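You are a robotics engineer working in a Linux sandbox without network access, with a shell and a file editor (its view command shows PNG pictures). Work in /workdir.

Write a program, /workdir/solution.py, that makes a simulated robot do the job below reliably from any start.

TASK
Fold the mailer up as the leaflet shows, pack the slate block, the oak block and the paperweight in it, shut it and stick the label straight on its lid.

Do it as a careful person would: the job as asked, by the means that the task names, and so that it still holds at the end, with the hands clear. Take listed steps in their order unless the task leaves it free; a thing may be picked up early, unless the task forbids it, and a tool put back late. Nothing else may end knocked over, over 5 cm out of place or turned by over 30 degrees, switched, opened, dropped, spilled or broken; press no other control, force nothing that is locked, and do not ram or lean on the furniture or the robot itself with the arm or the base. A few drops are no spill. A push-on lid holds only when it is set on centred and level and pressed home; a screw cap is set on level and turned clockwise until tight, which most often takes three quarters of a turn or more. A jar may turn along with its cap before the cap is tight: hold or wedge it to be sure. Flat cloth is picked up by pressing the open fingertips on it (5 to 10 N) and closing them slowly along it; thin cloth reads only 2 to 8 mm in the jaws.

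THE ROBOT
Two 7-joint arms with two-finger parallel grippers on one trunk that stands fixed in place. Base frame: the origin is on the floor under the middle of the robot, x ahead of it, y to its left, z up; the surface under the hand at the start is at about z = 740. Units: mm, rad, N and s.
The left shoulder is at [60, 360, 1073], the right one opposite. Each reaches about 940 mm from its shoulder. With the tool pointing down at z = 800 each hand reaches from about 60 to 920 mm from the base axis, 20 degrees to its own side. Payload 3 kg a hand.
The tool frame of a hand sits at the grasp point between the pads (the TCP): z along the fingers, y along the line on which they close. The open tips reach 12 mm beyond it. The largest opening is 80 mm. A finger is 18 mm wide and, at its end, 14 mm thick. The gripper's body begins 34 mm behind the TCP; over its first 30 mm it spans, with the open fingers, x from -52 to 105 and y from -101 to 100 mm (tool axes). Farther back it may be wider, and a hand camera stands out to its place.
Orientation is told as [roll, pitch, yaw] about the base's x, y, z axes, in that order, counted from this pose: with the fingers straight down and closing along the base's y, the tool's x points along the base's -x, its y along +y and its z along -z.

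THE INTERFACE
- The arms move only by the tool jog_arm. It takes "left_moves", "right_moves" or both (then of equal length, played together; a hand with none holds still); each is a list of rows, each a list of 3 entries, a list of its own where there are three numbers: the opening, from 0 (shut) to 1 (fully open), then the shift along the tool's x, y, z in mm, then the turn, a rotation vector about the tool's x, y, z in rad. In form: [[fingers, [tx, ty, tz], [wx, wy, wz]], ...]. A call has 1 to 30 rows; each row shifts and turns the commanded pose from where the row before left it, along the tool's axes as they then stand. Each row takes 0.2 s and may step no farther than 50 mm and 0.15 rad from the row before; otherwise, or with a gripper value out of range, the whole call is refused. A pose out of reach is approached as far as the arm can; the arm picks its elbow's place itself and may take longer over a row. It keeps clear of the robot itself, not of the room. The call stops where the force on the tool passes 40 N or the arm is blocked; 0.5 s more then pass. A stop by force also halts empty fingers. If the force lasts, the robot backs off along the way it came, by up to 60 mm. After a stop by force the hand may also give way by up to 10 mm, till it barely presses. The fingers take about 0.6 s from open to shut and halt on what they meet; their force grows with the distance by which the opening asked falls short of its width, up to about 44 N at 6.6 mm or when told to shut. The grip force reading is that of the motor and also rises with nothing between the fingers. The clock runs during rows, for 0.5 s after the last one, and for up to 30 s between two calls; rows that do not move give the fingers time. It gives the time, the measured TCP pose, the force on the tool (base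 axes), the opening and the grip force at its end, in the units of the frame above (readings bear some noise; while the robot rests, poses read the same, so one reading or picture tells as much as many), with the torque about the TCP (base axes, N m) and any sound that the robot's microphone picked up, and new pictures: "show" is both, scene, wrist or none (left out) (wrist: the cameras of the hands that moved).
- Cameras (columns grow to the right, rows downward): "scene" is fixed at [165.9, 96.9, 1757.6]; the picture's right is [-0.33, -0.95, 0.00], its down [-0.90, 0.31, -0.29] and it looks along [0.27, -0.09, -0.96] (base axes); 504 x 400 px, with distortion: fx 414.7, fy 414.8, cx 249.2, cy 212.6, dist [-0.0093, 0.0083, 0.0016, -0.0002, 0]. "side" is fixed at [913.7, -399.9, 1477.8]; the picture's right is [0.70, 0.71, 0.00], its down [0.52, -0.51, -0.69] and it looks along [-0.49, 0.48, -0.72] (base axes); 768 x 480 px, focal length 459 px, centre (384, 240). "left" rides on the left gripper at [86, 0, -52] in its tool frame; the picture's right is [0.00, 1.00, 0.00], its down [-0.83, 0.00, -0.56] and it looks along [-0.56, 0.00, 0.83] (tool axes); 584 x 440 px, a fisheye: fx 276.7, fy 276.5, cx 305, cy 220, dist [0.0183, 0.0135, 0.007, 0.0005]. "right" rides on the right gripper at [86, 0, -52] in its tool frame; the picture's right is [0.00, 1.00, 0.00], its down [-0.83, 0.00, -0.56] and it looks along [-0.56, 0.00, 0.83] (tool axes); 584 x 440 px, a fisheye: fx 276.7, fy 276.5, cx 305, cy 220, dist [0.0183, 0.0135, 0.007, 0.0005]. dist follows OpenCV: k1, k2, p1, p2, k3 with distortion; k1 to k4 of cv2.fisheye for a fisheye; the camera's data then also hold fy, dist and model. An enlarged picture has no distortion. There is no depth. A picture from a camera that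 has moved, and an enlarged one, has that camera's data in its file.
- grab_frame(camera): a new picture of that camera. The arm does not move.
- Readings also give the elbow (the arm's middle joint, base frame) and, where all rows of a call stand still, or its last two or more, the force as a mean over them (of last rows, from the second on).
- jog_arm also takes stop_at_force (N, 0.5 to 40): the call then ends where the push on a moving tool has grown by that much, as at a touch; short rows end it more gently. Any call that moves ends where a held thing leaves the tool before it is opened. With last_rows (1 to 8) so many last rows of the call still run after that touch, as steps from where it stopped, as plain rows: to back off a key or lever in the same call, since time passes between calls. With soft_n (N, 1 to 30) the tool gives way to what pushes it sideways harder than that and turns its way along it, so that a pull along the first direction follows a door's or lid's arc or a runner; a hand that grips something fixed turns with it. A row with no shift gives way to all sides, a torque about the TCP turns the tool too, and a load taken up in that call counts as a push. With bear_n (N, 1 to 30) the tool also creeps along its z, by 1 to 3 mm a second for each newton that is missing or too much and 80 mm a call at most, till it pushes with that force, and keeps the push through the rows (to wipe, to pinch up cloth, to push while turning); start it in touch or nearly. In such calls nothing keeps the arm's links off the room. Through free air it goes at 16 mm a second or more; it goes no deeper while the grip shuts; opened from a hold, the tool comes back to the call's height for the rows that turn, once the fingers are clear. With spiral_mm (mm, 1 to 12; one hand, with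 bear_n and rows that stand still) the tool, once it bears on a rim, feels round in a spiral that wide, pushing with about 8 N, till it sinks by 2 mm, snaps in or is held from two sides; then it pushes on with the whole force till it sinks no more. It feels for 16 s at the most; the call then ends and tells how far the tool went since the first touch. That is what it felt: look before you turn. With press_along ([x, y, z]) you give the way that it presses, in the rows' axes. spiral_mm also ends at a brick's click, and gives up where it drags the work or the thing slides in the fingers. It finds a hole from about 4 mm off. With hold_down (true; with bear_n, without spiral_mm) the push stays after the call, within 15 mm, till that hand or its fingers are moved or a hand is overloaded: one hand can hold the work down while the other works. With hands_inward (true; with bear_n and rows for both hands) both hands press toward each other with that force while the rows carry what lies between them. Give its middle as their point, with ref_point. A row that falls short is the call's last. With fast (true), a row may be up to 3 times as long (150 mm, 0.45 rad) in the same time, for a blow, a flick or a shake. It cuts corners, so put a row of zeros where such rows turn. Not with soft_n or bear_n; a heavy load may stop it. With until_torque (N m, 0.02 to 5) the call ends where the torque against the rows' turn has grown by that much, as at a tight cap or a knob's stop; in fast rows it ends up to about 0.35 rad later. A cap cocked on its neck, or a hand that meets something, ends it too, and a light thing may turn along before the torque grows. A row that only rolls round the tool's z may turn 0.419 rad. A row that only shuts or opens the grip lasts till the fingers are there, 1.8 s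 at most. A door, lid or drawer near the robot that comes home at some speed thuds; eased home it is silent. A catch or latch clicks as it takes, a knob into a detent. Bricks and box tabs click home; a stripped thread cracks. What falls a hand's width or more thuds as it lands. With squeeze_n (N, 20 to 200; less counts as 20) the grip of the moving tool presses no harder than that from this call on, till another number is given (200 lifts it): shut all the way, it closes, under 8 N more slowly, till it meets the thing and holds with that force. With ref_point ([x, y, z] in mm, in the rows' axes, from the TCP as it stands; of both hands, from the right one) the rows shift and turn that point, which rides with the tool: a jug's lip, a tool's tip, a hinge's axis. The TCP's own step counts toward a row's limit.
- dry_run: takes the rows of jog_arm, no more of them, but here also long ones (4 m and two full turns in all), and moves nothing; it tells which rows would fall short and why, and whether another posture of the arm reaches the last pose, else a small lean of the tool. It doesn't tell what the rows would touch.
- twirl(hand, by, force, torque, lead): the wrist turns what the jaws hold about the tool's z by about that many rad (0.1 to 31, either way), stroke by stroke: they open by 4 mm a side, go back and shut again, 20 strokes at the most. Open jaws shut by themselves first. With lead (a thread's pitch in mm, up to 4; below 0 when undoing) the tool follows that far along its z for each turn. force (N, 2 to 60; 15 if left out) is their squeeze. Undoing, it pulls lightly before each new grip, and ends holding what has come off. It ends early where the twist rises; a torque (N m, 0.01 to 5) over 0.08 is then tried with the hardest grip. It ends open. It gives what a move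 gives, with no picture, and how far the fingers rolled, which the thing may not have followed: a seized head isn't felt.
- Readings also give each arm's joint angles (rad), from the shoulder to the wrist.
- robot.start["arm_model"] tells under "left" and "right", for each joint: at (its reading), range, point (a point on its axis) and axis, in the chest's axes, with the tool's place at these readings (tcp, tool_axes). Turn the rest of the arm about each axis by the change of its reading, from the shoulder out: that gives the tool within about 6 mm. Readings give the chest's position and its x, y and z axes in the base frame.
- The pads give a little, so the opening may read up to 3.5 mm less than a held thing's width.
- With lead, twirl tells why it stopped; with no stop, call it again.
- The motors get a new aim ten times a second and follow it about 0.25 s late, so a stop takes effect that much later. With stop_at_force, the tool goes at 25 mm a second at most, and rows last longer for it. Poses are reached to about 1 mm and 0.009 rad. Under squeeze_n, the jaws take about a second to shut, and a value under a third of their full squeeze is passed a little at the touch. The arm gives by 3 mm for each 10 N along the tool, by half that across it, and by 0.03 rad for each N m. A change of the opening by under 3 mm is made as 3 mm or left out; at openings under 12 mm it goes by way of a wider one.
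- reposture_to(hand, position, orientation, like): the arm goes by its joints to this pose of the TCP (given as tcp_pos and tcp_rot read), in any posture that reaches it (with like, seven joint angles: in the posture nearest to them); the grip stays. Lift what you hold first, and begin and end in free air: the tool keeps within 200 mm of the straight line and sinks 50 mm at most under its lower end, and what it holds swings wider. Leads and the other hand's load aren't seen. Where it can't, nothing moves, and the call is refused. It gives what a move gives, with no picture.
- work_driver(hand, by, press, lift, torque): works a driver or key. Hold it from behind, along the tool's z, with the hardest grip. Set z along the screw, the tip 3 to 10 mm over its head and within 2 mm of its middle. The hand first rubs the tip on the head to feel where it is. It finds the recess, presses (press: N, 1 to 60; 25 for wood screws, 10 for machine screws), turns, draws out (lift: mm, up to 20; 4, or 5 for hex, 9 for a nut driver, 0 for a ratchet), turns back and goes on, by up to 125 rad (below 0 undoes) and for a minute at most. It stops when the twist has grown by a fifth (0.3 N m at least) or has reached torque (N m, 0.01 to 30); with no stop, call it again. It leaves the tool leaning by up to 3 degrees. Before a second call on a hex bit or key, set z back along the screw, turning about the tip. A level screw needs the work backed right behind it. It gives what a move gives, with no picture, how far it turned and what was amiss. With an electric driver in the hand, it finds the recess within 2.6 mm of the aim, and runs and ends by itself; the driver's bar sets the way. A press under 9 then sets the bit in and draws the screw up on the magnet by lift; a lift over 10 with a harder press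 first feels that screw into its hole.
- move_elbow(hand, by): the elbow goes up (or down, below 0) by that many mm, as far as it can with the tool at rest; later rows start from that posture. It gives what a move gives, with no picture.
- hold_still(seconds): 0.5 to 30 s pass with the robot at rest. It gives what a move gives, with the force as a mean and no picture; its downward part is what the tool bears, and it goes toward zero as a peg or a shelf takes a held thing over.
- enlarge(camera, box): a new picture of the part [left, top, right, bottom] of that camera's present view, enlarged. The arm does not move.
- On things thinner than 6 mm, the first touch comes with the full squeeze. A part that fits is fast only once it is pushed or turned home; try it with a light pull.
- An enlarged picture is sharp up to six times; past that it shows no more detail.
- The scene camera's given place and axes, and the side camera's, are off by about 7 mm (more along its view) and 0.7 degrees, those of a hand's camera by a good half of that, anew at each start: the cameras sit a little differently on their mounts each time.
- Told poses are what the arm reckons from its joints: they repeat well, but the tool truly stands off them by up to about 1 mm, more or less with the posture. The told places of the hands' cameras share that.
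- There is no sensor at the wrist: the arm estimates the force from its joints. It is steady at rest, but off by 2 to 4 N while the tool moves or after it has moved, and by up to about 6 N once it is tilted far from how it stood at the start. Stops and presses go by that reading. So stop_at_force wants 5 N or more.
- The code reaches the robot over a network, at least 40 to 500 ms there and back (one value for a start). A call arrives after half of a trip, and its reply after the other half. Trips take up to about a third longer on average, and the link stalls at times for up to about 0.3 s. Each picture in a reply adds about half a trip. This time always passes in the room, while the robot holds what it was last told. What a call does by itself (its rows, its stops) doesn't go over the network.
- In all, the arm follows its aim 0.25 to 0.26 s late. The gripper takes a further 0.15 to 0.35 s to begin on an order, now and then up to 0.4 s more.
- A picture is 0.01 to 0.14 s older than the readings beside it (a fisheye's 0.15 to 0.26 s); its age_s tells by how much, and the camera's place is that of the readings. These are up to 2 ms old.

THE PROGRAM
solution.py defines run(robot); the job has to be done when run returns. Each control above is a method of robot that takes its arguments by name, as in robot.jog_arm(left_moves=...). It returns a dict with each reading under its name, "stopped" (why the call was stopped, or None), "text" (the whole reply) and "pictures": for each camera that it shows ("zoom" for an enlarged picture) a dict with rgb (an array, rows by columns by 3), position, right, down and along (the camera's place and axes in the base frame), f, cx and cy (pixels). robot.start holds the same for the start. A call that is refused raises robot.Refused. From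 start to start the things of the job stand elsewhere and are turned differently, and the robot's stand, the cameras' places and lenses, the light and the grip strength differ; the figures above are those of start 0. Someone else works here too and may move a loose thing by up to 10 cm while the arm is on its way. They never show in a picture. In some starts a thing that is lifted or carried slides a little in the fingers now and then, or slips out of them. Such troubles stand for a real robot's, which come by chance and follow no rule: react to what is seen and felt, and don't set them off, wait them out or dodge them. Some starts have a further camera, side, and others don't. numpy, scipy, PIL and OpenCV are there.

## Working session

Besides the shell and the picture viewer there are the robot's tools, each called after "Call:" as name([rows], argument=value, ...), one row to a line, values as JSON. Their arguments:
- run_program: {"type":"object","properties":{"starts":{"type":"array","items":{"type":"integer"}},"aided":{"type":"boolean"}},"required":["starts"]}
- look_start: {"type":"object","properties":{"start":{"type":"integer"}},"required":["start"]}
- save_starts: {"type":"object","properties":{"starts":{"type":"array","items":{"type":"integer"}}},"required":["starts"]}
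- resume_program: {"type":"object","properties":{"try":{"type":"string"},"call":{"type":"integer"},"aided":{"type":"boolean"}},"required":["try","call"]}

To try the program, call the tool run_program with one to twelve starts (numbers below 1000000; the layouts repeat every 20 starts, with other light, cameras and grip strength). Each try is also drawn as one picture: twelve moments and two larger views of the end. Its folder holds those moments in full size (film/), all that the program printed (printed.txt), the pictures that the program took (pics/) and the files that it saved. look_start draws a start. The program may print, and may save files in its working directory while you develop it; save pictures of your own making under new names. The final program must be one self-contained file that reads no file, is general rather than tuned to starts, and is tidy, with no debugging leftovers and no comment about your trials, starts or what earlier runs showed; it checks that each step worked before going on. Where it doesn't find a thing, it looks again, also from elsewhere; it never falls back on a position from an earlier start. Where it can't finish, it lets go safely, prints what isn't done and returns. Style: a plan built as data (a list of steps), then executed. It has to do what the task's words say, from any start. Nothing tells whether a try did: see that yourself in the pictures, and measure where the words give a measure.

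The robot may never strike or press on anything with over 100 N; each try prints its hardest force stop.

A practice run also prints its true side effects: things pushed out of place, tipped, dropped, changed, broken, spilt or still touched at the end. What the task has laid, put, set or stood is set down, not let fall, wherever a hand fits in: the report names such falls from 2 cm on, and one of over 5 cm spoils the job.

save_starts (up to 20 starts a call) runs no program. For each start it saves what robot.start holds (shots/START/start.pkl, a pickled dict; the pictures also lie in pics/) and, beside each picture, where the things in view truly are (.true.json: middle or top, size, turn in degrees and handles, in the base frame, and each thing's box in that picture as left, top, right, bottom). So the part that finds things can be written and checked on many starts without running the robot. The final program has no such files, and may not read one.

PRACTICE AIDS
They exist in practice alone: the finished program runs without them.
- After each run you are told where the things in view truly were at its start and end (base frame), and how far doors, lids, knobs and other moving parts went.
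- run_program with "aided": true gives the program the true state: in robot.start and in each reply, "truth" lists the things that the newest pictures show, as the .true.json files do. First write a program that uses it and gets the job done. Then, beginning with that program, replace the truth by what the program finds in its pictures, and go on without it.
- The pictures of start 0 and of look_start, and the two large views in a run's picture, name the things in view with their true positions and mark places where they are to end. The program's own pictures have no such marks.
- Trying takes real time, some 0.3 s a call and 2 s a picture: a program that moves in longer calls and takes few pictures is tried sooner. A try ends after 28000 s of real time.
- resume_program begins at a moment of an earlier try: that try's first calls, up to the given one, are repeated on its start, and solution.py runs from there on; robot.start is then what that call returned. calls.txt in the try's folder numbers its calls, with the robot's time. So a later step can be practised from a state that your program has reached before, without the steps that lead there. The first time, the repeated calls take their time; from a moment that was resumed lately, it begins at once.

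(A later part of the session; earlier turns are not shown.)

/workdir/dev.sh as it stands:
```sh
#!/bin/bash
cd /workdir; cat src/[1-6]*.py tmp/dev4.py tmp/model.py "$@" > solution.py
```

```bash
cd /workdir; cat src/40_folds.py
```

```text
# ================================================================ plans for folding
# Each is written for the working hand at the mailer's +x end; the other end is its mirror image.

LOW, HIGH = 150., 300.          # heights for crossing over the flat blank and over the upright lid


def grip(hand, pose, least=.8, most=6.):
    """Shuts the jaws and makes sure that something of the right thickness is in them."""
    def check(job):
        if not least <= job.arms.width(hand) <= most:
            raise Setback(f'the {hand} jaws shut to {job.arms.width(hand):.0f} mm')
    return [move(hand, opened(pose, 0), 10, squeeze_n=200), Call(check)]


def bear_down(hand, pose, force, forward=0.):
    return [Touch(hand, pose), Press(hand, vec(0, -forward, -force))]


def let_up(hand, pose):
    return move(hand, shifted(pose, z=14), 4)


# ---------------------------------------------------------------- the front wall

def floor_hold(x, turn):
    return tip_at(vec(x, 28, BOARD), -Z, attitude(turn - 90, 33, turn + 90), FULL)


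def loosen_front(angles, holder, worker, turn, force=14.):
    """Lifts the front wall's edge off the table by the friction of a pad's corner, till the crease gives."""
    R = attitude(-65)
    corner = R @ vec(np.sign(R[1, 0]) * 8.6, finger_towards(R, -Y) * FULL / 2, 12)

    def edge(wall, overlap, z=.6):
        return on_panel('front', {'front': wall}, 78, FRONT_EDGE + overlap) - corner + z * Z, R, FULL

    def bear_on_edge(job):
        before = job.push(worker)
        job.move({worker: [edge(0, 6)]}, 1.5)
        job.offset[worker] += np.clip((force - (job.push(worker) - before) @ Y) / 1.3, -1, 10) * Y

    hold, on_floor = floor_hold(30, turn), tip_at(vec(40, -25, BOARD), -Z, R, FULL)
    return [Reach(worker, shifted(on_floor, z=7), LOW), Touch(worker, on_floor),
            move(worker, [shifted(on_floor, z=30), edge(0, -10, 30), edge(0, -10, 3)], 25),
            Reach(holder, shifted(hold, z=7), LOW), *bear_down(holder, hold, 24, 5),
            move(worker, [edge(0, -8), edge(0, -3)], 3), Call(bear_on_edge), move(worker, edge(0, 6), 1.5),
            move(worker, [edge(wall, 6) for wall in (8, 12, 20, 24, 28, 32, 36, 40)], 3),
            move(worker, [edge(30, 4), edge(20, 2), edge(14, -3), edge(14, -20), edge(14, -20, 30)], 4),
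            let_up(holder, hold)]


def raise_front(angles, holder, worker, turn, skew):
    """Gets a fingertip under the loosened wall and folds it far enough over that it springs back upright."""
    def behind(wall, overlap=None):
        R = attitude(skew * np.interp(wall, [90, 141], [25, 12]) - 90, 8, -90 if skew > 0 else -122)
        frame = panel_frame('front', {'front': wall})[0]
        edge = on_panel('front', {'front': wall}, 80 if skew > 0 else np.interp(wall, [40, 100], [35, 72]), FRONT_EDGE)
        overlap = np.interp(wall, [30, 70, 90], [6, 4, 1.5]) if overlap is None else overlap
        depth, push, finger = np.interp(wall, [8, 14, 40, 80], [5, 8, 8, 12]), frame[:, 2], finger_towards(R, -X)
        if R[:, 2] @ push >= 0:
            return tip_at(edge + depth * frame[:, 1] + overlap * push, push, R, FULL, finger)
        across = unit(np.cross(R[:, 2], np.cross(-frame[:, 1], push)))
        return tip_at(edge + depth * R[:, 2] + overlap * across, across, R, FULL, finger)

    hold = floor_hold(-40, turn)
    return [Reach(holder, shifted(hold, z=7), LOW), Reach(worker, shifted(behind(8, -10), z=6), LOW),
            *bear_down(holder, hold, 20), move(worker, [behind(8, -10), behind(8)], 3),
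            move(worker, [behind(wall) for wall in (14, 22, 30)], 4), move(worker, [behind(wall) for wall in (40, 50, 60)], 6),
            move(worker, [behind(wall) for wall in range(70, 131, 10)], 10), move(worker, behind(143), 4), Wait(8),
            move(worker, [behind(wall) for wall in range(125, 64, -15)]
                 + [shifted(behind(65), y=-10), shifted(behind(65), y=-10, z=60)], 14),
            let_up(holder, hold)]


def front_pinch(angles, x=-52, lean=25, depth=18):
    """The jaws astride the front wall, clear of the work at the +x end."""
    return (on_panel('front', angles, x, FRONT_EDGE + depth, BOARD / 2),
            rot(X, 90 - angles['front']) @ attitude(180, lean, 180), 50)


def take_front(hand, pinch, height):
    before = shifted(pinch, y=-15)
    return [Reach(hand, backed(before, 50), height), move(hand, [before, pinch], 15), *grip(hand, pinch)]


def leave_front(hand, pinch):
    before = shifted(pinch, y=-15)
    return [move(hand, pinch, 10), move(hand, [before, backed(before, 55)], 20)]


def tilted(pinch, angle, lift):
    """The pinch that tips the whole mailer up about the foot of its front wall."""
    foot, turn = vec(0, -51.5, BOARD / 2), rot(X, angle)
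    return foot + turn @ (pinch[0] - foot) + lift * Z, turn @ pinch[1], 0


def tip_up(hand, pinch, *tilts):
    return [PutBack(hand, [move(hand, opened(pinch, 0), 10, turn=.07)]),
            move(hand, [tilted(pinch, *tilt) for tilt in tilts], 15, turn=.1)]


def slide(world, side, holder, way):
    """Draws the mailer over the table by its front wall, through these places."""
    pinch = front_pinch(world.angles)
    path = [BASE.local_pose(place.seen_from(side).pose(shifted(opened(pinch, 0), z=2))) for place in way]
    return [Within(world.mailer.seen_from(side)), *take_front(holder, pinch, HIGH if world.angles['back'] > 20 else LOW),
            Within(BASE), move(holder, path, 15, turn=.07),
            Within(way[-1].seen_from(side)), move(holder, opened(pinch, 0), 4), *leave_front(holder, pinch)]


# ---------------------------------------------------------------- the back wall

def raise_back(angles, holder, worker):
    """Tips the blank up to get a finger under the tuck, then swings the back wall over by that long lever."""
    def lever(wall, bend=1., out=0):
        R = attitude(-90, np.interp(wall, [15, 60, 120], [56, 50, 40]), 0)
        chain, finger = {'back': wall, 'lid': 10 * bend, 'tuck': 2 * bend}, finger_towards(R, X)
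        edge = on_panel('tuck', chain, 77.5 + out - np.interp(wall, [60, 110], [0, 6]), np.interp(wall, [30, 70, 120], [245, 258, 250]))
        corners = list(product((-8.7, 8.7), (0, finger * 14), (0, 22)))
        return edge - support(R, corners, panel_normal('tuck', chain)) - R @ vec(0, finger * FULL / 2, -10), R, FULL

    pinch = front_pinch(angles, -30, 0, 20)
    on_floor = tip_at(vec(-45, 0, BOARD), -Z, attitude(-90, 14, 90), 50)
    on_flap = tip_at(vec(-175, 0, BOARD), -Z, attitude(180, 20, 180), 66)
    return [*take_front(holder, pinch, LOW), *tip_up(holder, pinch, (5, 30), (42, 40)),
            Reach(worker, lever(13, 0, 55), 170), move(worker, lever(13, 0), 15),
            move(holder, [tilted(pinch, 25, 25), tilted(pinch, 0, 0)], 15, turn=.1), *leave_front(holder, pinch),
            Reach(holder, shifted(on_floor, z=25), 130), move(holder, shifted(on_floor, z=7), 6), *bear_down(holder, on_floor, 16),
            move(worker, [lever(wall) for wall in (10, 16, 25, 35, 45, 55, 66)], 18),
            move(worker, [lever(50, .6), lever(38, .3), lever(28, .1)], 25), let_up(holder, on_floor),
            Reach(holder, shifted(on_flap, z=7), 130), *bear_down(holder, on_flap, 18),
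            move(worker, [lever(wall, min(1, (wall - 20) / 40)) for wall in range(40, 131, 10)], 18),
            move(worker, lever(139), 8), Wait(8),
            move(worker, [lever(wall, (wall - 75) / 60) for wall in range(130, 70, -10)] + [lever(70, 0), lever(70, 0, 70)], 25),
            let_up(holder, on_flap)]


# ---------------------------------------------------------------- the side walls

def fold_ears(angles, holder, worker):
    """Hooks each ear part of the way in, then folds both over so that they spring back square."""
    def between(x, y, opening, turn=0):
        R = attitude(180 + turn, 54, turn)
        return vec(x, y, 18) - 12 * R[:, 2], R, opening

    def hook(end, ear, radius, opening=0, turn=0):
        R, cos, sin = between(0, 0, 0, turn)[1], np.cos(np.radians(ear)), np.sin(np.radians(ear))
        point = vec(90 + radius * cos + 1.5 * sin, end * (52 - radius * sin + 1.5 * cos), 18)
        return tip_at(point, vec(-sin, -end * cos, 0), R, opening, finger_towards(R, end * Y) if opening else 0)

    def back(ear, radius):
        return hook(1, ear, radius, np.interp(ear, [0, 30, 50, 70], [66, 52, 36, 30]), np.interp(ear, [30, 90], [0, 22]))

    def front(ear, radius):
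        return hook(-1, ear, radius)

    pinch = front_pinch(angles)
    return [*take_front(holder, pinch, HIGH), Reach(worker, shifted(between(163, 27, 72), z=10), HIGH),
            move(worker, between(118, 27, 72), 15),
            move(worker, [back(*at) for at in ((0, 26), (30, 28), (50, 32), (70, 35), (92, 34))], 8),
            move(worker, [back(65, 37), back(40, 38), shifted(back(35, 38), x=40)], 15),
            move(worker, [shifted(front(0, 26), 45, -20), shifted(front(0, 26), y=-20)], 25),
            move(worker, [front(*at) for at in ((0, 26), (30, 28), (50, 30), (70, 32), (90, 30))], 8),
            move(worker, [front(65, 32), front(38, 34), shifted(front(35, 34), x=35)], 15),
            move(worker, between(150, 2, 70), 20),
            *[move(worker, between(x, 0, opening), 8)
              for x, opening in ((118, 70), (112, 50), (100, 30), (85, 20), (72, 20), (72, 40), (69, 56))],
            Wait(8), move(worker, between(72, 0, 20), 10), move(worker, [between(135, 0, 20), shifted(between(175, 0, 20), z=60)], 15),
            *leave_front(holder, pinch)]


def side_angles(outer, rolled):
    rim = min(.55 * rolled, 90)
    return {('outer', 1): outer, ('rim', 1): rim, ('inner', 1): rolled - rim}


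def raise_side(angles, holder, worker):
    """Lifts the mailer to get a pad under the side flap's end, and creases the outer wall upward."""
    def under(outer, bend=1., out=0):
        R, flap = attitude(-90, np.interp(outer, [30, 80], [40, 22]), 0), side_angles(outer, 14 * bend)
        edge = on_panel(('inner', 1), flap, FLAP_EDGE, -20) + out * X
        return (edge - support(R, [(0, 0, 0), (0, 0, 18)], panel_normal(('inner', 1), flap))
                - R @ vec(0, finger_towards(R, X) * FULL / 2, -6), R, FULL)

    pinch = front_pinch(angles)
    return [*take_front(holder, pinch, HIGH), *tip_up(holder, pinch, (20, 40)),
            Reach(worker, under(10, 0, 40), HIGH), move(worker, under(10, 0), 15), move(holder, opened(pinch, 0), 10, turn=.07),
            move(worker, [under(12, .5)] + [under(outer) for outer in (18, 30, 45, 60, 80)], 12),
            move(worker, [under(60, .6), under(40, 0), under(30, 0), under(30, 0, 35), shifted(under(30, 0, 35), z=50)], 20),
            *leave_front(holder, pinch)]


def roll_side(angles, holder, worker):
    """Rolls the inner wall over the ears and presses its tab home. Until one side is locked the back wall
    leans outward, so the holding hand then keeps it upright by the tuck."""
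    def rolling(outer, rolled):
        R, flap = attitude(-90, np.interp(rolled, [0, 90, 135], [20, 12, 0]), 0), side_angles(outer, rolled)
        push, finger = panel_normal(('inner', 1), flap), finger_towards(R, -X)
        if rolled < 20:
            return (on_panel(('inner', 1), flap, FLAP_EDGE, -22) - support(R, [(0, 0, 0), (0, -finger * 5.5, 22)], push)
                    - R @ vec(0, finger * 45.5, -10), R, 52)
        return tip_at(on_panel(('inner', 1), flap, 167.1 + np.interp(rolled, [20, 90, 135], [43, 47, 56]), -22), push, R, 52, finger)

    def cupping(outer, lean, opening):
        """For a flap that is half rolled: one pad stands it up while the other finger comes over it."""
        R = attitude(-90, lean, 0)
        top = on_panel(('outer', 1), side_angles(outer, 0), 149, -22)
        return top - R @ vec(0, finger_towards(R, X) * opening / 2, 12), R, opening

    def astride(opening, x, z=41):
        return vec(x, -22, z), attitude(-90), opening

    def press_home(job):
        """The squeeze lays the wall flat, with its tab over the slot, and the palm pushes it in as the jaws part.
        A tab that digs into the floor on the way comes free when they ease off."""
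        def squeeze(z):
            job.move({worker: [astride(0, 90, z)] * 4}, 5, {'squeeze_n': 200})
            return job.arms.width(worker) < 11

        def part(z, lower):
            job.move({worker: [astride(12, 90, between) for between in np.linspace(z, lower, 7)[1:]]}, 2)

        def bear(opening, z, force):
            while z > 18 and (tare - job.push(worker))[2] < (12 if 'click' in job.arms.heard else force):
                z -= 1.5
                job.move({worker: [astride(opening, 90, z)]}, 1, {'squeeze_n': 20})
            return z

        job.arms.heard, tare, pressed = '', job.push(worker), 0
        for _ in range(6):
            if squeeze(39):
                part(39, 33)
                if 'click' not in job.arms.heard and squeeze(33):
                    z, pressed = bear(0, 33, 25), pressed + 1
                    part(z, z - .6)
                    bear(12, z - .6, 28)
                    job.wait(4)
                job.move({worker: [astride(12, 90)]}, 3)
            if 'click' in job.arms.heard or pressed > 1 and rolled > 150:
                job.world = job.world.with_latched(job.frame.side)
                return
            job.move({worker: [astride(job.arms.width(worker) + 5, 88)] * 3}, 5)
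        raise Setback('the tab of the inner wall did not click home')

    def by_tuck(wall, opening=0, forward=0):
        return on_panel('tuck', {'back': wall}, -45, TUCK_EDGE - 20, BOARD / 2), rot(X, wall - 90 + forward) @ attitude(180), opening

    if angles['outer', -1] < 75:
        pinch, upright = by_tuck(angles['back'], 70, min(14, 90 - angles['back'])), shifted(by_tuck(88.5), z=-1)
        hold = [Reach(holder, backed(pinch, 40), HIGH), move(holder, pinch, 15), *grip(holder, pinch),
                move(holder, [by_tuck(wall) for wall in np.linspace(angles['back'], 82, 3)[1:]] + [upright], 10)]
        let_go = [move(holder, opened(upright, 40), 10), move(holder, backed(opened(upright, 40), 50), 20)]
    else:
        hold, let_go = take_front(holder, front_pinch(angles), HIGH), leave_front(holder, front_pinch(angles))
    outer, rolled = angles['outer', 1], angles['rim', 1] + angles['inner', 1]
    if rolled > 150:
        roll = [Reach(worker, astride(52, 69.5, 100), HIGH)]
    elif rolled > 65:
        roll = [Reach(worker, shifted(cupping(outer - 12, 40, FULL), 60, 0, 50), HIGH), move(worker, cupping(outer - 12, 40, FULL), 12),
                move(worker, [cupping(wall, 40, FULL) for wall in np.linspace(outer, 90, 4)], 6),
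                move(worker, [cupping(90, lean, opening) for lean, opening in ((40, 66), (40, 52), (25, 52), (10, 52))], 8),
                move(worker, rolling(90, 128), 8)]
    else:
        roll = [Reach(worker, shifted(rolling(38, 0), x=20), HIGH),
                move(worker, [rolling(*at) for at in ((38, 0), (50, 6), (70, 12), (90, 15), (90, 30), (90, 50))], 10),
                move(worker, [rolling(90, part) for part in (70, 90, 110, 128)], 8)]
    return [*hold, *roll, move(worker, [astride(opening, 95.5 - opening / 2) for opening in (52, 52, 42, 42, 32, 32, 22, 22)], 5),
            Call(press_home), move(worker, [astride(24, 90)] * 2, 3), move(worker, astride(24, 90, 106), 15), *let_go]


# ---------------------------------------------------------------- the lid
# Nothing latches the lid: the spring of its wings and its tuck holds it, so these are creased no further than need be.

def lid_angles(lid, tuck=0, wing=0):
    return {'back': 90, 'lid': lid, 'tuck': tuck, ('wing', 1): wing}


def tuck_pinch(lid, tuck, opening=0, ahead=0):
    """The jaws astride the tuck's edge at the -x end, where turning it is mostly a roll of the wrist."""
    return (on_panel('tuck', lid_angles(lid, tuck), -58, LID_EDGE + 44, BOARD / 2),
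            rot(X, lid + tuck + ahead) @ attitude(0, 70, 180), opening)


def take_tuck(hand, angles):
    pinch = tuck_pinch(angles['lid'], angles['tuck'], 60)
    return [Reach(hand, backed(pinch, 55), HIGH), move(hand, pinch, 15), *grip(hand, pinch)]


def leave_tuck(hand, lid, tuck):
    pinch = tuck_pinch(lid, tuck, 60)
    return [move(hand, opened(pinch, 0), 12, turn=.1), move(hand, pinch, 10), move(hand, backed(pinch, 70), 20)]


def crease_tuck(angles, holder, worker):
    """Here the holding hand is at the +x end."""
    pinch = mirrored(front_pinch(angles))
    return [*take_front(holder, pinch, HIGH), *take_tuck(worker, angles),
            move(worker, [tuck_pinch(lid, tuck, ahead=3) for lid, tuck in ((-3, 12), (-6, 25), (-9, 45), (-11, 65), (-12, 86))], 12, turn=.1),
            Wait(6), *leave_tuck(worker, -2, 52), *leave_front(holder, pinch)]


def crease_lid(angles, worker):
    return [*take_tuck(worker, angles),
            move(worker, [tuck_pinch(lid, tuck) for lid, tuck in ((20, 28), (35, 22), (50, 20), (62, 20))], 12, turn=.1),
            Wait(8), move(worker, tuck_pinch(48, 30), 12, turn=.1), *leave_tuck(worker, 36, 42)]


def on_wing(wing, lid):
    R, bent = rot(X, .7 * lid) @ attitude(-90, 32, 0), lid_angles(lid, wing=wing)
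    return tip_at(on_panel(('wing', 1), bent, 127, 177), panel_normal(('wing', 1), bent), R, FULL, finger_towards(R, -X))


def crease_wing(angles, holder, worker):
    lid = 14
    return [*take_tuck(holder, angles), move(holder, tuck_pinch(lid, 22), 12, turn=.1),
            Reach(worker, shifted(on_wing(-15, lid), 30, 0, 60), HIGH), move(worker, on_wing(-15, lid), 20),
            move(worker, [on_wing(wing, lid) for wing in (0, 20, 40, 60, 80, 92)], 8),
            move(worker, [on_wing(60, lid), on_wing(35, lid), shifted(on_wing(35, lid), 30, 0, 80)], 12),
            *leave_tuck(holder, 28, 42)]


def put_wings_in(angles, holder, worker):
    """Both hands press the wings square and draw the lid down till the side walls have them."""
    def both(poses, speed):
        return Move({worker: poses, holder: [mirrored(pose) for pose in poses]}, speed, {'turn': .06})

    start = shifted(on_wing(25, angles['lid']), 20, 0, 50)
    return [Reach(worker, start, HIGH), Reach(holder, mirrored(start), HIGH), both([on_wing(25, angles['lid'])], 15),
            both([on_wing(*at) for at in ((55, 24), (75, 20), (95, 20), (95, 30), (95, 40), (70, 40))], 6),
            both([shifted(on_wing(70, 40), 25), shifted(on_wing(70, 40), 70, 0, 90)], 15)]


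def shut_lid(angles, holder, worker):
    """Rolls the tuck down with one finger and shuts the lid with the other."""
    def on_tuck(lid, tuck, radius, back=0, opening=None):
        R, bent = rot(X, -back) @ attitude(0), lid_angles(lid, tuck)
        point = on_panel('tuck', bent, 22, LID_EDGE + radius)
        if opening is None:
            hinge, corner = on_panel('lid', bent, 0, 118.3), on_panel('lid', bent, 0, LID_EDGE)
            opening = np.interp(point[2], [hinge[2], corner[2]], [hinge[1], corner[1]]) - point[1]
        return point - R @ vec(0, finger_towards(R, -Y) * opening / 2, 12), R, opening

    def on_lid(lid, spare):
        point = on_panel('lid', lid_angles(lid), 22, LID_EDGE - 48)
        opening = point[1] - on_panel('lid', lid_angles(lid), 0, LID_EDGE, BOARD / 2)[1] + BOARD / 2 + spare
        return point + vec(0, -opening / 2, 12), attitude(0), opening

    start = on_tuck(angles['lid'], min(angles['tuck'] - 8, 60), 46, 15, 78)
    rolling = ((40, 55, 46, 10, 78), (42, 70, 46, 5, 78), (44, 85, 46, 0, 78), (46, 100, 46, 0, 78), (48, 113, 44), (55, 113, 36), (62, 112, 28))
    closing = ((66, 8), (72, 12), (80, 14), (86, 16), (90, 16))
    R = attitude(180, 22, 180)
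    rim = vec(-96.5, 7, 69.5) - 12 * R[:, 2], R, 56
    return [Reach(holder, backed(rim, 30), HIGH), move(holder, shifted(rim, z=6), 8), *bear_down(holder, rim, 14),
            Reach(worker, shifted(start, z=30), HIGH), move(worker, start, 10),
            *[move(worker, [on_tuck(*at)] * 2, 5) for at in rolling], *[move(worker, [on_lid(*at)] * 2, 4) for at in closing],
            move(worker, shifted(on_lid(90, 16), z=-6), 2), Wait(10), move(worker, shifted(on_lid(90, 16), z=6), 3),
            move(worker, shifted(on_lid(90, 16), z=60), 15), move(holder, backed(rim, 14), 4), move(holder, backed(rim, 50), 15)]
```

```bash
cd /workdir; cat src/35_eyes.py; cat tmp/dev4.py | head -120
```

```text
# ================================================================ finding the things

def table_edge(views, xs, ys, axis):
    """Where, along x or y, the dark gap beside the table gives way to its top."""
    steps = []
    for view in views:
        pale = np.moveaxis(view.where_free(np.clip(view.pallor, -.55, -.15), level_grid(xs, ys, 0)), axis, 0)
        steps.append(pale[4:] - pale[:-4])
    steps = np.hstack(steps)
    seen = np.isfinite(steps).sum(1)
    strength = np.nansum(steps, 1) / np.maximum(seen, .5 * seen.max())
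    return (xs, ys)[axis][2 + np.argmax(np.convolve(strength, (1, 2, 1), 'same'))]


def table_edges(views):
    """The near edge and the right one, which the bench hides from the right hand."""
    edge = table_edge([view for view in views if view.camera != 'left'], np.arange(130, 560, 5.), np.arange(-240, 500, 10.), 0)
    return edge, table_edge([view for view in views if view.camera != 'right'], np.arange(edge + 30, edge + 450, 10.), np.arange(-430, -170, 5.), 1)


def find_leaflet(views, edge):
    """By its two rows of five green drawings, with white paper above and below each."""
    marks = np.array([(x, 0, z + beside) for beside in (0, -52, 62) for x in range(-160, 161, 80) for z in (58, 190)])
    grid = level_grid(np.arange(edge + 400, edge + 760, 8.), np.arange(-200, 400, 10.), 0).reshape(-1, 3)
    maps = [cv2.GaussianBlur(np.clip(view.greenness, -.15, .3), (0, 0), view.focal[0] / 120) for view in views]
    results = []
    for yaw in range(-120, -59, 3):
        points = grid[:, None] + marks @ Place(0, 0, yaw, lean=LEAFLET_LEAN).axes.T
        green = np.array([view.where_free(image, points) for view, image in zip(views, maps)]).reshape(len(views), -1, 3, 10)
        scores = np.nansum(green[:, :, 0] - green[:, :, 1:].max(2), (0, 2))
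        results.append((scores.max(), Place(*grid[scores.argmax(), :2], yaw, lean=LEAFLET_LEAN)))
    return best_of(results)[1]


def blobs(views, world, clue, z, size, count):
    """The middles of the clearest patches of about that size on the table."""
    grid = level_grid(np.arange(world.edge + (-60 if clue == 'green' else 10), world.leaflet.x + 100, 5.), world.bench + np.arange(10, TABLE_WIDTH, 5.), z)
    maps = np.array([view.where_free(view.clues[clue].likely, grid) for view in views])
    likely, middles = np.float32(np.nansum(maps, 0) / (np.isfinite(maps).sum(0) + .3)), []
    inner, outer = (cv2.blur(likely, (side // 5,) * 2, borderType=cv2.BORDER_CONSTANT) for side in (size, 3 * size))
    score = inner - .7 * outer
    while len(middles) < count and score.max() > .1:
        distance = np.linalg.norm(grid - grid.reshape(-1, 3)[score.argmax()], axis=2)
        middles.append(np.average(grid[distance < size], 0, likely[distance < size]))
        score[distance < 1.1 * size] = 0
    return middles


def turned_about(spot, yaws, middle=(0, 0, 0)):
    """Places, turned in these ways, that put the `middle` of a thing on the spot."""
    return [Place(*(spot - rot(Z, yaw) @ middle)[:2], yaw) for yaw in yaws]


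def rigid_fit(shape, match, views, places, step):
    """How sure it is that the shape lies near one of these places, and just where."""
    state = climb(match, max(map(state_of, places), key=match), {0: step, 1: step, 2: 10})[1]
    state = shape.fit(views, state, state, vec(5, 5, 10), (step, 3))
    return shape.sureness(views, state), Place(*state)


def block_near(views, name, places):
    shape = BLOCK_SHAPES[name]
    fits = [rigid_fit(shape, shape.matcher(views), views, places, 6)]
    if name != 'slate block':
        fits.append(rigid_fit(shape, shape.matcher(views), views, [Place(fits[0][1].x, fits[0][1].y, fits[0][1].yaw + 90)], 6))
    return best_of(fits)


def speckle(views, place):
    """How strong the pattern on a block's top is: the paperweight has a white one, the oak block hardly any."""
    top = place.points([(x, y, 17) for x in range(-16, 17, 2) for y in range(-12, 13, 2)])
    seen = sorted([(view.pixel_size(place.origin), view.where_free(view.pattern, top).mean()) for view in views])
    return np.mean([strength for _, strength in seen if np.isfinite(strength)][:2] or 0)


def find_blocks(views, world, hints):
    """The places of those blocks that are seen on the table, near the places hinted at for each or elsewhere."""
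    def is_new(sureness, place):
        return (sureness > SURE and place.x > world.edge + 8 and place.y > world.bench + 10 and not world.is_in_mailer(place)
                and all(place.distance(other) > 30 for other in found.values()))

    found = {}
    for name, places in hints.items():
        unmoved = [(BLOCK_SHAPES[name].sureness(views, state_of(place)) + .15, place) for place in places]
        sureness, place = best_of([*unmoved, block_near(views, name, places)])
        if is_new(sureness, place) and min(map(place.distance, places)) < 25:
            found[name] = place
    for name in [name for name in reversed(hints) if name not in found]:
        spots = blobs(views, world, BLOCK_SHAPES[name].clue, 10, 40, 5)
        fits = [fit for fit in (block_near(views, name, turned_about(spot, range(0, 180, 20))) for spot in spots) if is_new(*fit)]
        if fits:
            found[name] = best_of([(sureness + 2 * (name == 'paperweight') * speckle(views, place), place) for sureness, place in fits])[1]
    return {name: found[name] for name in hints if name in found}


def find_feeder(views, world):
    """It is nearly square, so it is the label that tells which way it faces."""
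    body, label = FEEDER.matcher(views), LABEL.matcher(views)
    fits = [rigid_fit(FEEDER, lambda state: body(state) + 2 * label(state), views, turned_about(spot, range(0, 360, 15), (0, 41, 0)), 12)
            for spot in blobs(views, world, 'black', 45, 110, 4)]
    fits = [(sureness + LABEL.sureness(views, state_of(place)), place) for sureness, place in fits if sureness > SURE]
    if not fits:
        raise Setback('the label feeder is not to be seen')
    return best_of(fits)[1]


def search_mailer(views, world, turn):
    """Likely states anywhere on the table, with the folds of this world and turned from it by up to `turn`."""
    match, middle = MAILER.matcher(views), MAILER.points(state_of(BASE, world.angles)).mean(0) - TABLE * Z
    states = [state_of(place, world.angles) for spot in blobs(views, world, 'green', middle[2], 250, 1)
              for place in turned_about(spot, world.mailer.yaw + np.arange(-turn, turn, 15), middle)]
    return sorted(states, key=match)[-6:]


def find_mailer(views, likely, other):
    """The mailer's state. Its folds stay as in the likely world unless the pictures clearly show otherwise."""
    def merit(state):
        return match(state) - np.interp(abs(state - expected)[3:], [0, 30, 130], [0, 450, 750]).sum()

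    def placed(states):
        return best_of([climb(merit, state, {0: 12, 1: 12, 2: 5}) for state in states])[1]

    def refined(states, loose):
        state = placed(states)
        for _ in range(2):
            for index in 3 + np.flatnonzero(loose):
                angles = [state[index], expected[index], *range(0, 111, 10)]
                state = max([np.where(np.arange(len(state)) == index, angle, state) for angle in angles], key=merit)
            state = placed([state])
        state = MAILER.fit(views, state, state, np.r_[10, 10, 5, np.where(loose, 3, .5)])
        return MAILER.sureness(views, state), state

    match, expected = MAILER.matcher(views), state_of(likely.mailer, likely.angles)
    guesses = np.unique([state_of(a.mailer, b.angles) for a, b in product((likely, other), repeat=2)], axis=0)
    sureness, state = refined(guesses, [abs(likely.angles[hinge] - other.angles[hinge]) > 8 or hinge in ('back', 'lid', 'tuck')
                                        and not likely.is_fast(hinge) for hinge in HINGES])
    if sureness < .8:
        anew = refined([state, *search_mailer(views, likely, 60), *search_mailer(views, other, 60)], [True] * len(HINGES))
        sureness, state = best_of([(sureness, state), (anew[0] - .1, anew[1])])
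    if sureness < .55:
        raise Setback('the mailer is not to be seen standing on the table')
    angles = dict(zip(HINGES, state[3:]))
    for world, hinge in product((other, likely), HINGES):      # the last few degrees of a square fold hide within the outline
        if 80 < world.angles[hinge] < angles[hinge] + 14 and (hinge != 'back' or likely.latched):
            angles[hinge] = world.angles[hinge]
    return Place(*state[:3]), angles


def covered_floor(views, mailer):
    """How much of the floor is hidden by what lies on it (mm²)."""
    floor, view = mailer.points([(x, y, 19) for x in range(-78, 79, 2) for y in range(-36, 37, 2)]), next(v for v in views if v.camera == 'scene')
    return 4 * np.nansum(1 - view.where_free(view.clues['green'].likely, floor))


def label_on_lid(views, mailer):
    """The label's place, if it is seen on the lid."""
    places = [Place(*mailer.points((x, y, 0))[:2], mailer.yaw) for x in range(-45, 46, 15) for y in (-6, 6)]
    sureness, place = rigid_fit(LID_LABEL, LID_LABEL.matcher(views), views, places, 3)
    return place if sureness > SURE and (abs(mailer.local(place.origin)[:2]) < (70, 30)).all() else None


def interpret(views, likely, other, strict):
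    """The world that these pictures show. Unless `strict`, a block that was last handled may be hidden where it should be."""
    views = without(views, (LEAFLET, likely.leaflet))
    feeder = find_feeder(views, likely) if likely.feeder is NOWHERE else likely.feeder
    views = without(views, (FEEDER, feeder))
    hints = {name: [world.blocks[name] for world in (likely, other) if name in world.blocks] for name in BLOCKS}
    hints = {name: places for name, places in hints.items() if places}
    mailer, angles = find_mailer(without(views, *[(BLOCK_SHAPES[name], place) for name in hints for place in hints[name]]), likely, other)
    world = replace(likely, feeder=feeder, mailer=mailer, angles=angles, filled=covered_floor(views, mailer))
    world.blocks = find_blocks(views, world, hints)
    for name, places in hints.items():
        if name in world.blocks or len(places) == 1 and world.filled > likely.filled + 400:
            continue
        if places[0] is NOWHERE or strict and likely.blocks.get(name) is not other.blocks.get(name):
            raise Setback(f'the {name} is not to be seen')
        if name in likely.blocks:
            world.blocks[name] = places[0]
    if likely.label or other.label:
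        world.label = label_on_lid(views, mailer)
    return world


SURE, NOWHERE = .5, Place(-2000, 0, 0)


class Eyes:
    """Takes pictures, and tells from them how things stand."""

    def __init__(self, arms, linkages):
        self.arms, self.linkages = arms, linkages
        self.errors = {camera: np.zeros(6) for camera in CAMERAS}

    def views(self, cameras=CAMERAS):
        balls, views = {hand: self.linkages[hand].balls(joints[None])[0] for hand, joints in self.arms.joints().items()}, []
        for camera in cameras:
            self.arms.call('grab_frame', camera=camera)
            views.append(View(camera, self.arms.last['pictures'][camera], np.vstack([balls[hand] for hand in HANDS if hand != camera]),
                              self.arms.width(camera) if camera in HANDS else 0, self.errors[camera]))
        return views

    def bare_table(self, views):
        """A world of the table, the leaflet and the flat blank."""
        edge, bench = table_edges(views)
        world = World(BASE, dict.fromkeys(HINGES, 0.), {}, NOWHERE, edge, bench, find_leaflet(views, edge))
        views = without(views, (LEAFLET, world.leaflet))
        match, states = MAILER.matcher(views), search_mailer(views, world, 180)
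        if not states:
            raise Setback('the mailer is not to be seen')
        return replace(world, mailer=Place(*best_of([climb(match, state, {0: 30, 1: 30, 2: 8}) for state in states])[1][:3]))

    def calibrate(self, views, world):
        """Finds how the cameras truly sit from their pictures of the flat blank."""
        blank, state = without(views, (LEAFLET, world.leaflet)), state_of(world.mailer, world.angles)
        state = MAILER.fit(blank, state, state, np.r_[50, 50, 20, np.full(len(HINGES), .1)], (20, 12, 6, 3), self.errors)
        for view in views:
            view.correct(self.errors[view.camera])
        edge, bench = table_edges(views[-3:])
        return replace(world, mailer=Place(*state[:3]), edge=edge, bench=bench)

    def survey(self, job):
        """Looks from several sides, and again if the blank was moved meanwhile."""
        for _ in range(3):
            views = self.views()
            world = self.bare_table(views)
            for roll in (-75, 75, 0):
                job.go_to_lookouts(world, roll)
                views += self.views(HANDS if roll else CAMERAS)
            world = self.calibrate(views, self.bare_table(views[-3:]))
            if MAILER.sureness(views[:3], state_of(world.mailer, world.angles)) > .75:
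                break
        world = replace(world, blocks=dict.fromkeys(BLOCKS, NOWHERE))
        return self.look(job, world, world, views)

    def look(self, job, likely, other, views=None):
        """The world as it is now, which may be like either of these. Looks from other sides for what it misses."""
        views = views or self.views()
        for roll in (-75, 75):
            try:
                return interpret(views, likely, other, strict=True)
            except Setback:
                job.go_to_lookouts(likely, roll)
                views = self.views() + views
        return interpret(views, likely, other, strict=False)

    def block_under(self, hand, name, place):
        sureness, seen = block_near(self.views([hand]), name, [place])
        return Place(seen.x, seen.y, place.yaw + place.turn_to(seen, 180)) if sureness > SURE else None

    def label_under(self, hand, place):
        """The place of the label, if it is on the feeder."""
        views = self.views([hand])
        body, label = FEEDER.matcher(views), LABEL.matcher(views)
        sureness, seen = rigid_fit(LABEL, lambda state: body(state) + 2 * label(state), views, [place], 5)
        return seen if sureness > .35 else None




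# ---------------------------------------------------------------- development harness (logging only; the truth is never used to act)
np.set_printoptions(precision=1, suppress=True, linewidth=200)
import time, pickle
def things(r):
    t = r.get('truth') or []
    if isinstance(t, dict): t = t['things']
    return {x['name']: x for x in t}
def place_of(t): return Place(*t['centre'][:2], t['yaw'])
SHORT = {'left':'l','right':'r','front':'F','back':'B','wall':'','ear':'e','outer':'O','inner':'I','top':'T','lid':'L','wing':'w','tuck':'K','flap':'','mailer':''}
KEY = {'F': 'front', 'B': 'back', 'L': 'lid', 'K': 'tuck'}
for c, s in (('r', 1), ('l', -1)):
    KEY.update({c + 'Fe': ('front ear', s), c + 'Be': ('back ear', s), c + 'O': ('outer', s), c + 'T': ('rim', s), c + 'I': ('inner', s), c + 'Lw': ('wing', s)})
YEK = {v: k for k, v in KEY.items()}
def short(r): return {''.join(SHORT.get(w, w) for w in n.split()): x['now'] for n, x in things(r).items() if 'now' in x and n.startswith('mailer')}
def brief(a): return ' '.join(f'{YEK[k]}={v:.0f}' for k, v in a.items() if k in YEK and abs(v) > 2.5 and not (abs(v - 90) < 4 and isinstance(k, tuple) and k[0] != 'wing' and a.get(('inner', k[1]), 0) > 80 and k[0] != 'inner'))
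def pl(p): return f'({p.x:.0f},{p.y:.0f},{wrapped(p.yaw):.0f})' if p else None
LOG = open('log.txt', 'w')
def log(*a): print(*a, file=LOG, flush=True)
LOUD = [False]
def say(*a):
    log(*a)
    if LOUD[0]: print(*a)
_call = Arms.call
CALLS, LINK, THINGS, STEP, JOBS, RECORDS = [0], {}, {}, [''], [], []
def call(self, name, **kw):
    before = self.joints(); poses = {h: self.pose(h) for h in HANDS}; CALLS[0] += 1; began = time.time()
    try: _call(self, name, **kw)
    except Setback as e: log(f'  {CALLS[0]} {STEP[0]} REFUSED {e}'); raise
    THINGS.update(things(self.last))
    if name == 'grab_frame': return
    for h in HANDS:
        q = np.array(kw['like']) if kw.get('hand') == h and 'like' in kw else None
        if kw.get(h + '_moves') and not self.last['stopped']:
            (p, R), q = poses[h], before[h]
            for o, d, w in kw[h + '_moves']:
                p = p + R @ d; R = R @ Rotation.from_rotvec(w).as_matrix(); q = LINK[h].follow(q[None], p, R)[0][0]
        if q is not None and abs(q - self.joints()[h]).max() > .3:
            log(f"   DEVIATES {CALLS[0]} {name} {h} from {before[h].round(2).tolist()} model {q.round(2).tolist()} real {self.joints()[h].round(2).tolist()}")
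    notes = [l for l in self.last['text'].split('\n') if not l.startswith(('t:', 'left_', 'right_', 'chest', 'stopped in', 'left joints', 'right joints', 'truth', 'picture', 'stops so far')) and l.strip()]
    m = things(self.last).get('mailer'); w = JOBS[0].world; ref = place_of(THINGS['mailer']) if 'mailer' in THINGS else w.mailer if w else BASE
    log(f"  {CALLS[0]} {STEP[0]} {name[:4]} t={self.last['t']:.0f} " + (f"SLOW{time.time() - began:.0f} " if time.time() - began > 8 else '') + (f"[{brief({KEY[k]: v for k, v in short(self.last).items()})}] m{np.round(m['centre']).astype(int).tolist()},{m['yaw']:.0f},{m['tilt']} " if m else '')
        + ' '.join(f"{h[0]}{np.round(self.push(h)).astype(int).tolist()}w{self.width(h):.0f}" + (f"@{ref.local(self.pose(h)[0]).round(1).tolist()}" if kw.get(h + '_moves') else '') for h in HANDS).replace(', ', ',') + (' NOTE ' + ' / '.join(notes)[:200] if notes else ''))
Arms.call = call
def execute(self, steps, postures=None):
    self.put_backs = {}
    for index, step in enumerate(steps):
        self.posture = postures.get(index) if postures else None; STEP[0] = f'{index}{type(step).__name__[0]}'
        try: getattr(self, type(step).__name__.lower())(*step)
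        except Setback as e:
            say(f'   SETBACK call {CALLS[0]} step {STEP[0]}: {str(e)[:150]}'); raise
Job.execute = execute
_rehearse, _next = Planner.rehearse, Planner.next_plan
WAYS = {}
def rehearse(self, world, task, way, at_least):
    plan = _rehearse(self, world, task, way, at_least); WAYS[id(plan.steps)] = ','.join(str(v)[:1] if isinstance(v, str) else str(v) for v in way.values()); WAYS['n'] = WAYS.get('n', 0) + 1; return plan
def next_plan(self, world, stage):
    pickle.dump(dict(world=plain(world), errors=JOBS[0].eyes.errors), open(f'w{CALLS[0]}.pkl', 'wb'))
    t = time.process_time(); WAYS.clear(); plan = _next(self, world, stage)
    if plan:
        to = pl(plan.outcome.mailer) if plan.name.startswith('slide') else [pl(p) for n, p in plan.outcome.blocks.items() if n in plan.name] if 'aside' in plan.name else ''
        err = ''
        if 'mailer' in THINGS:
            T = place_of(THINGS['mailer']); d = T.local(world.mailer.origin)[:2]
            if np.hypot(*d) > 2 or abs(T.turn_to(world.mailer)) > 1.2: err = f' ERR{d.round(1).tolist()},{T.turn_to(world.mailer):.1f}'
        say(f"{CALLS[0]} t={self.arms.last['t']:.0f} {pl(world.mailer)}{err} [{brief(world.angles)}] > {plan.name} {to} {WAYS[id(plan.steps)]} m={plan.margin:.0f} ({WAYS['n']}r {time.process_time() - t:.0f}s)")
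        if plan.margin < 14:
            class J: arms, linkages = self.arms, self.linkages
            for line in explain(J, plan.steps, plan.postures, world.fixtures(), cKDTree(world.mailer.points(mailer_points(world.angles)))): log('      ', line)
            log('       hands vs boxes', [round(float(clearance(plan.reach, [b]))) for b in world.fixtures()])
    return plan
Planner.rehearse, Planner.next_plan = rehearse, next_plan
def plain(w):
    def p(v): return ('place', v.x, v.y, v.yaw, v is NOWHERE) if isinstance(v, Place) else {k: p(x) for k, x in v.items()} if isinstance(v, dict) else v
    return {k: p(v) for k, v in vars(w).items()}
def unplain(d):
    def p(v): return (NOWHERE if v[4] else Place(*v[1:4])) if isinstance(v, tuple) and v[:1] == ('place',) else {k: p(x) for k, x in v.items()} if isinstance(v, dict) else v
    w = World(**p(d)); w.leaflet = Place(w.leaflet.x, w.leaflet.y, w.leaflet.yaw, lean=LEAFLET_LEAN); return w
_views, _interpret, _look = Eyes.views, interpret, Eyes.look
def views(self, cameras=CAMERAS):
    pics = {}
    out = []
    for c in cameras:
        out += _views(self, [c]); p = dict(self.arms.last['pictures'][c]); p.pop('rgb', None); p['call'] = CALLS[0]; pics[c] = p
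    RECORDS.append(dict(tag='views', pics=pics, joints=self.arms.joints(), widths={h: self.arms.width(h) for h in HANDS}, things=dict(THINGS), errors=dict(self.errors), step=STEP[0], frame=(JOBS[0].frame.x, JOBS[0].frame.y, JOBS[0].frame.yaw)))
    pickle.dump(RECORDS, open('looks.pkl', 'wb'))
    return out
def interpret(views, likely, other, strict):
    RECORDS[-1].update(likely=plain(likely), other=plain(other), count=len(views)); pickle.dump(RECORDS, open('looks.pkl', 'wb'))
    try: w = _interpret(views, likely, other, strict)
    except Setback as e: say(f'   SETBACK look {len(RECORDS) - 1}: {e}'); raise
    log(f'   look {len(RECORDS) - 1}', {n[0]: pl(p) for n, p in w.blocks.items()}, 'feeder', pl(w.feeder), f'filled {w.filled:.0f}', 'label', pl(w.label), {n[0]: pl(place_of(THINGS[n])) for n in (*BLOCKS, 'label') if n in THINGS} or '')
    return w
Eyes.views = views
def noted(name):
    f = getattr(Eyes, name)
    def g(self, *a):
        seen = f(self, *a); n = a[1] if len(a) > 2 else 'label'
        log(f'   {name} {len(RECORDS) - 1}', pl(a[-1]), '->', pl(seen), pl(place_of(THINGS[n])) if n in THINGS else ''); return seen
    setattr(Eyes, name, g)
noted('block_under'); noted('label_under')
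_init = Job.__init__
def init(self, robot):
    if 'arm_model' not in robot.start: robot.start['arm_model'] = pickle.loads(MODEL)
    _init(self, robot); LINK.update(self.linkages); THINGS.update(things(robot.start)); JOBS[:] = [self]
Job.__init__ = init
```

```bash
cd /workdir; cp -r src old/src_v7; ./dev.sh; python3 -c "import ast;ast.parse(open('solution.py').read())"
```

```text
(no output)
```

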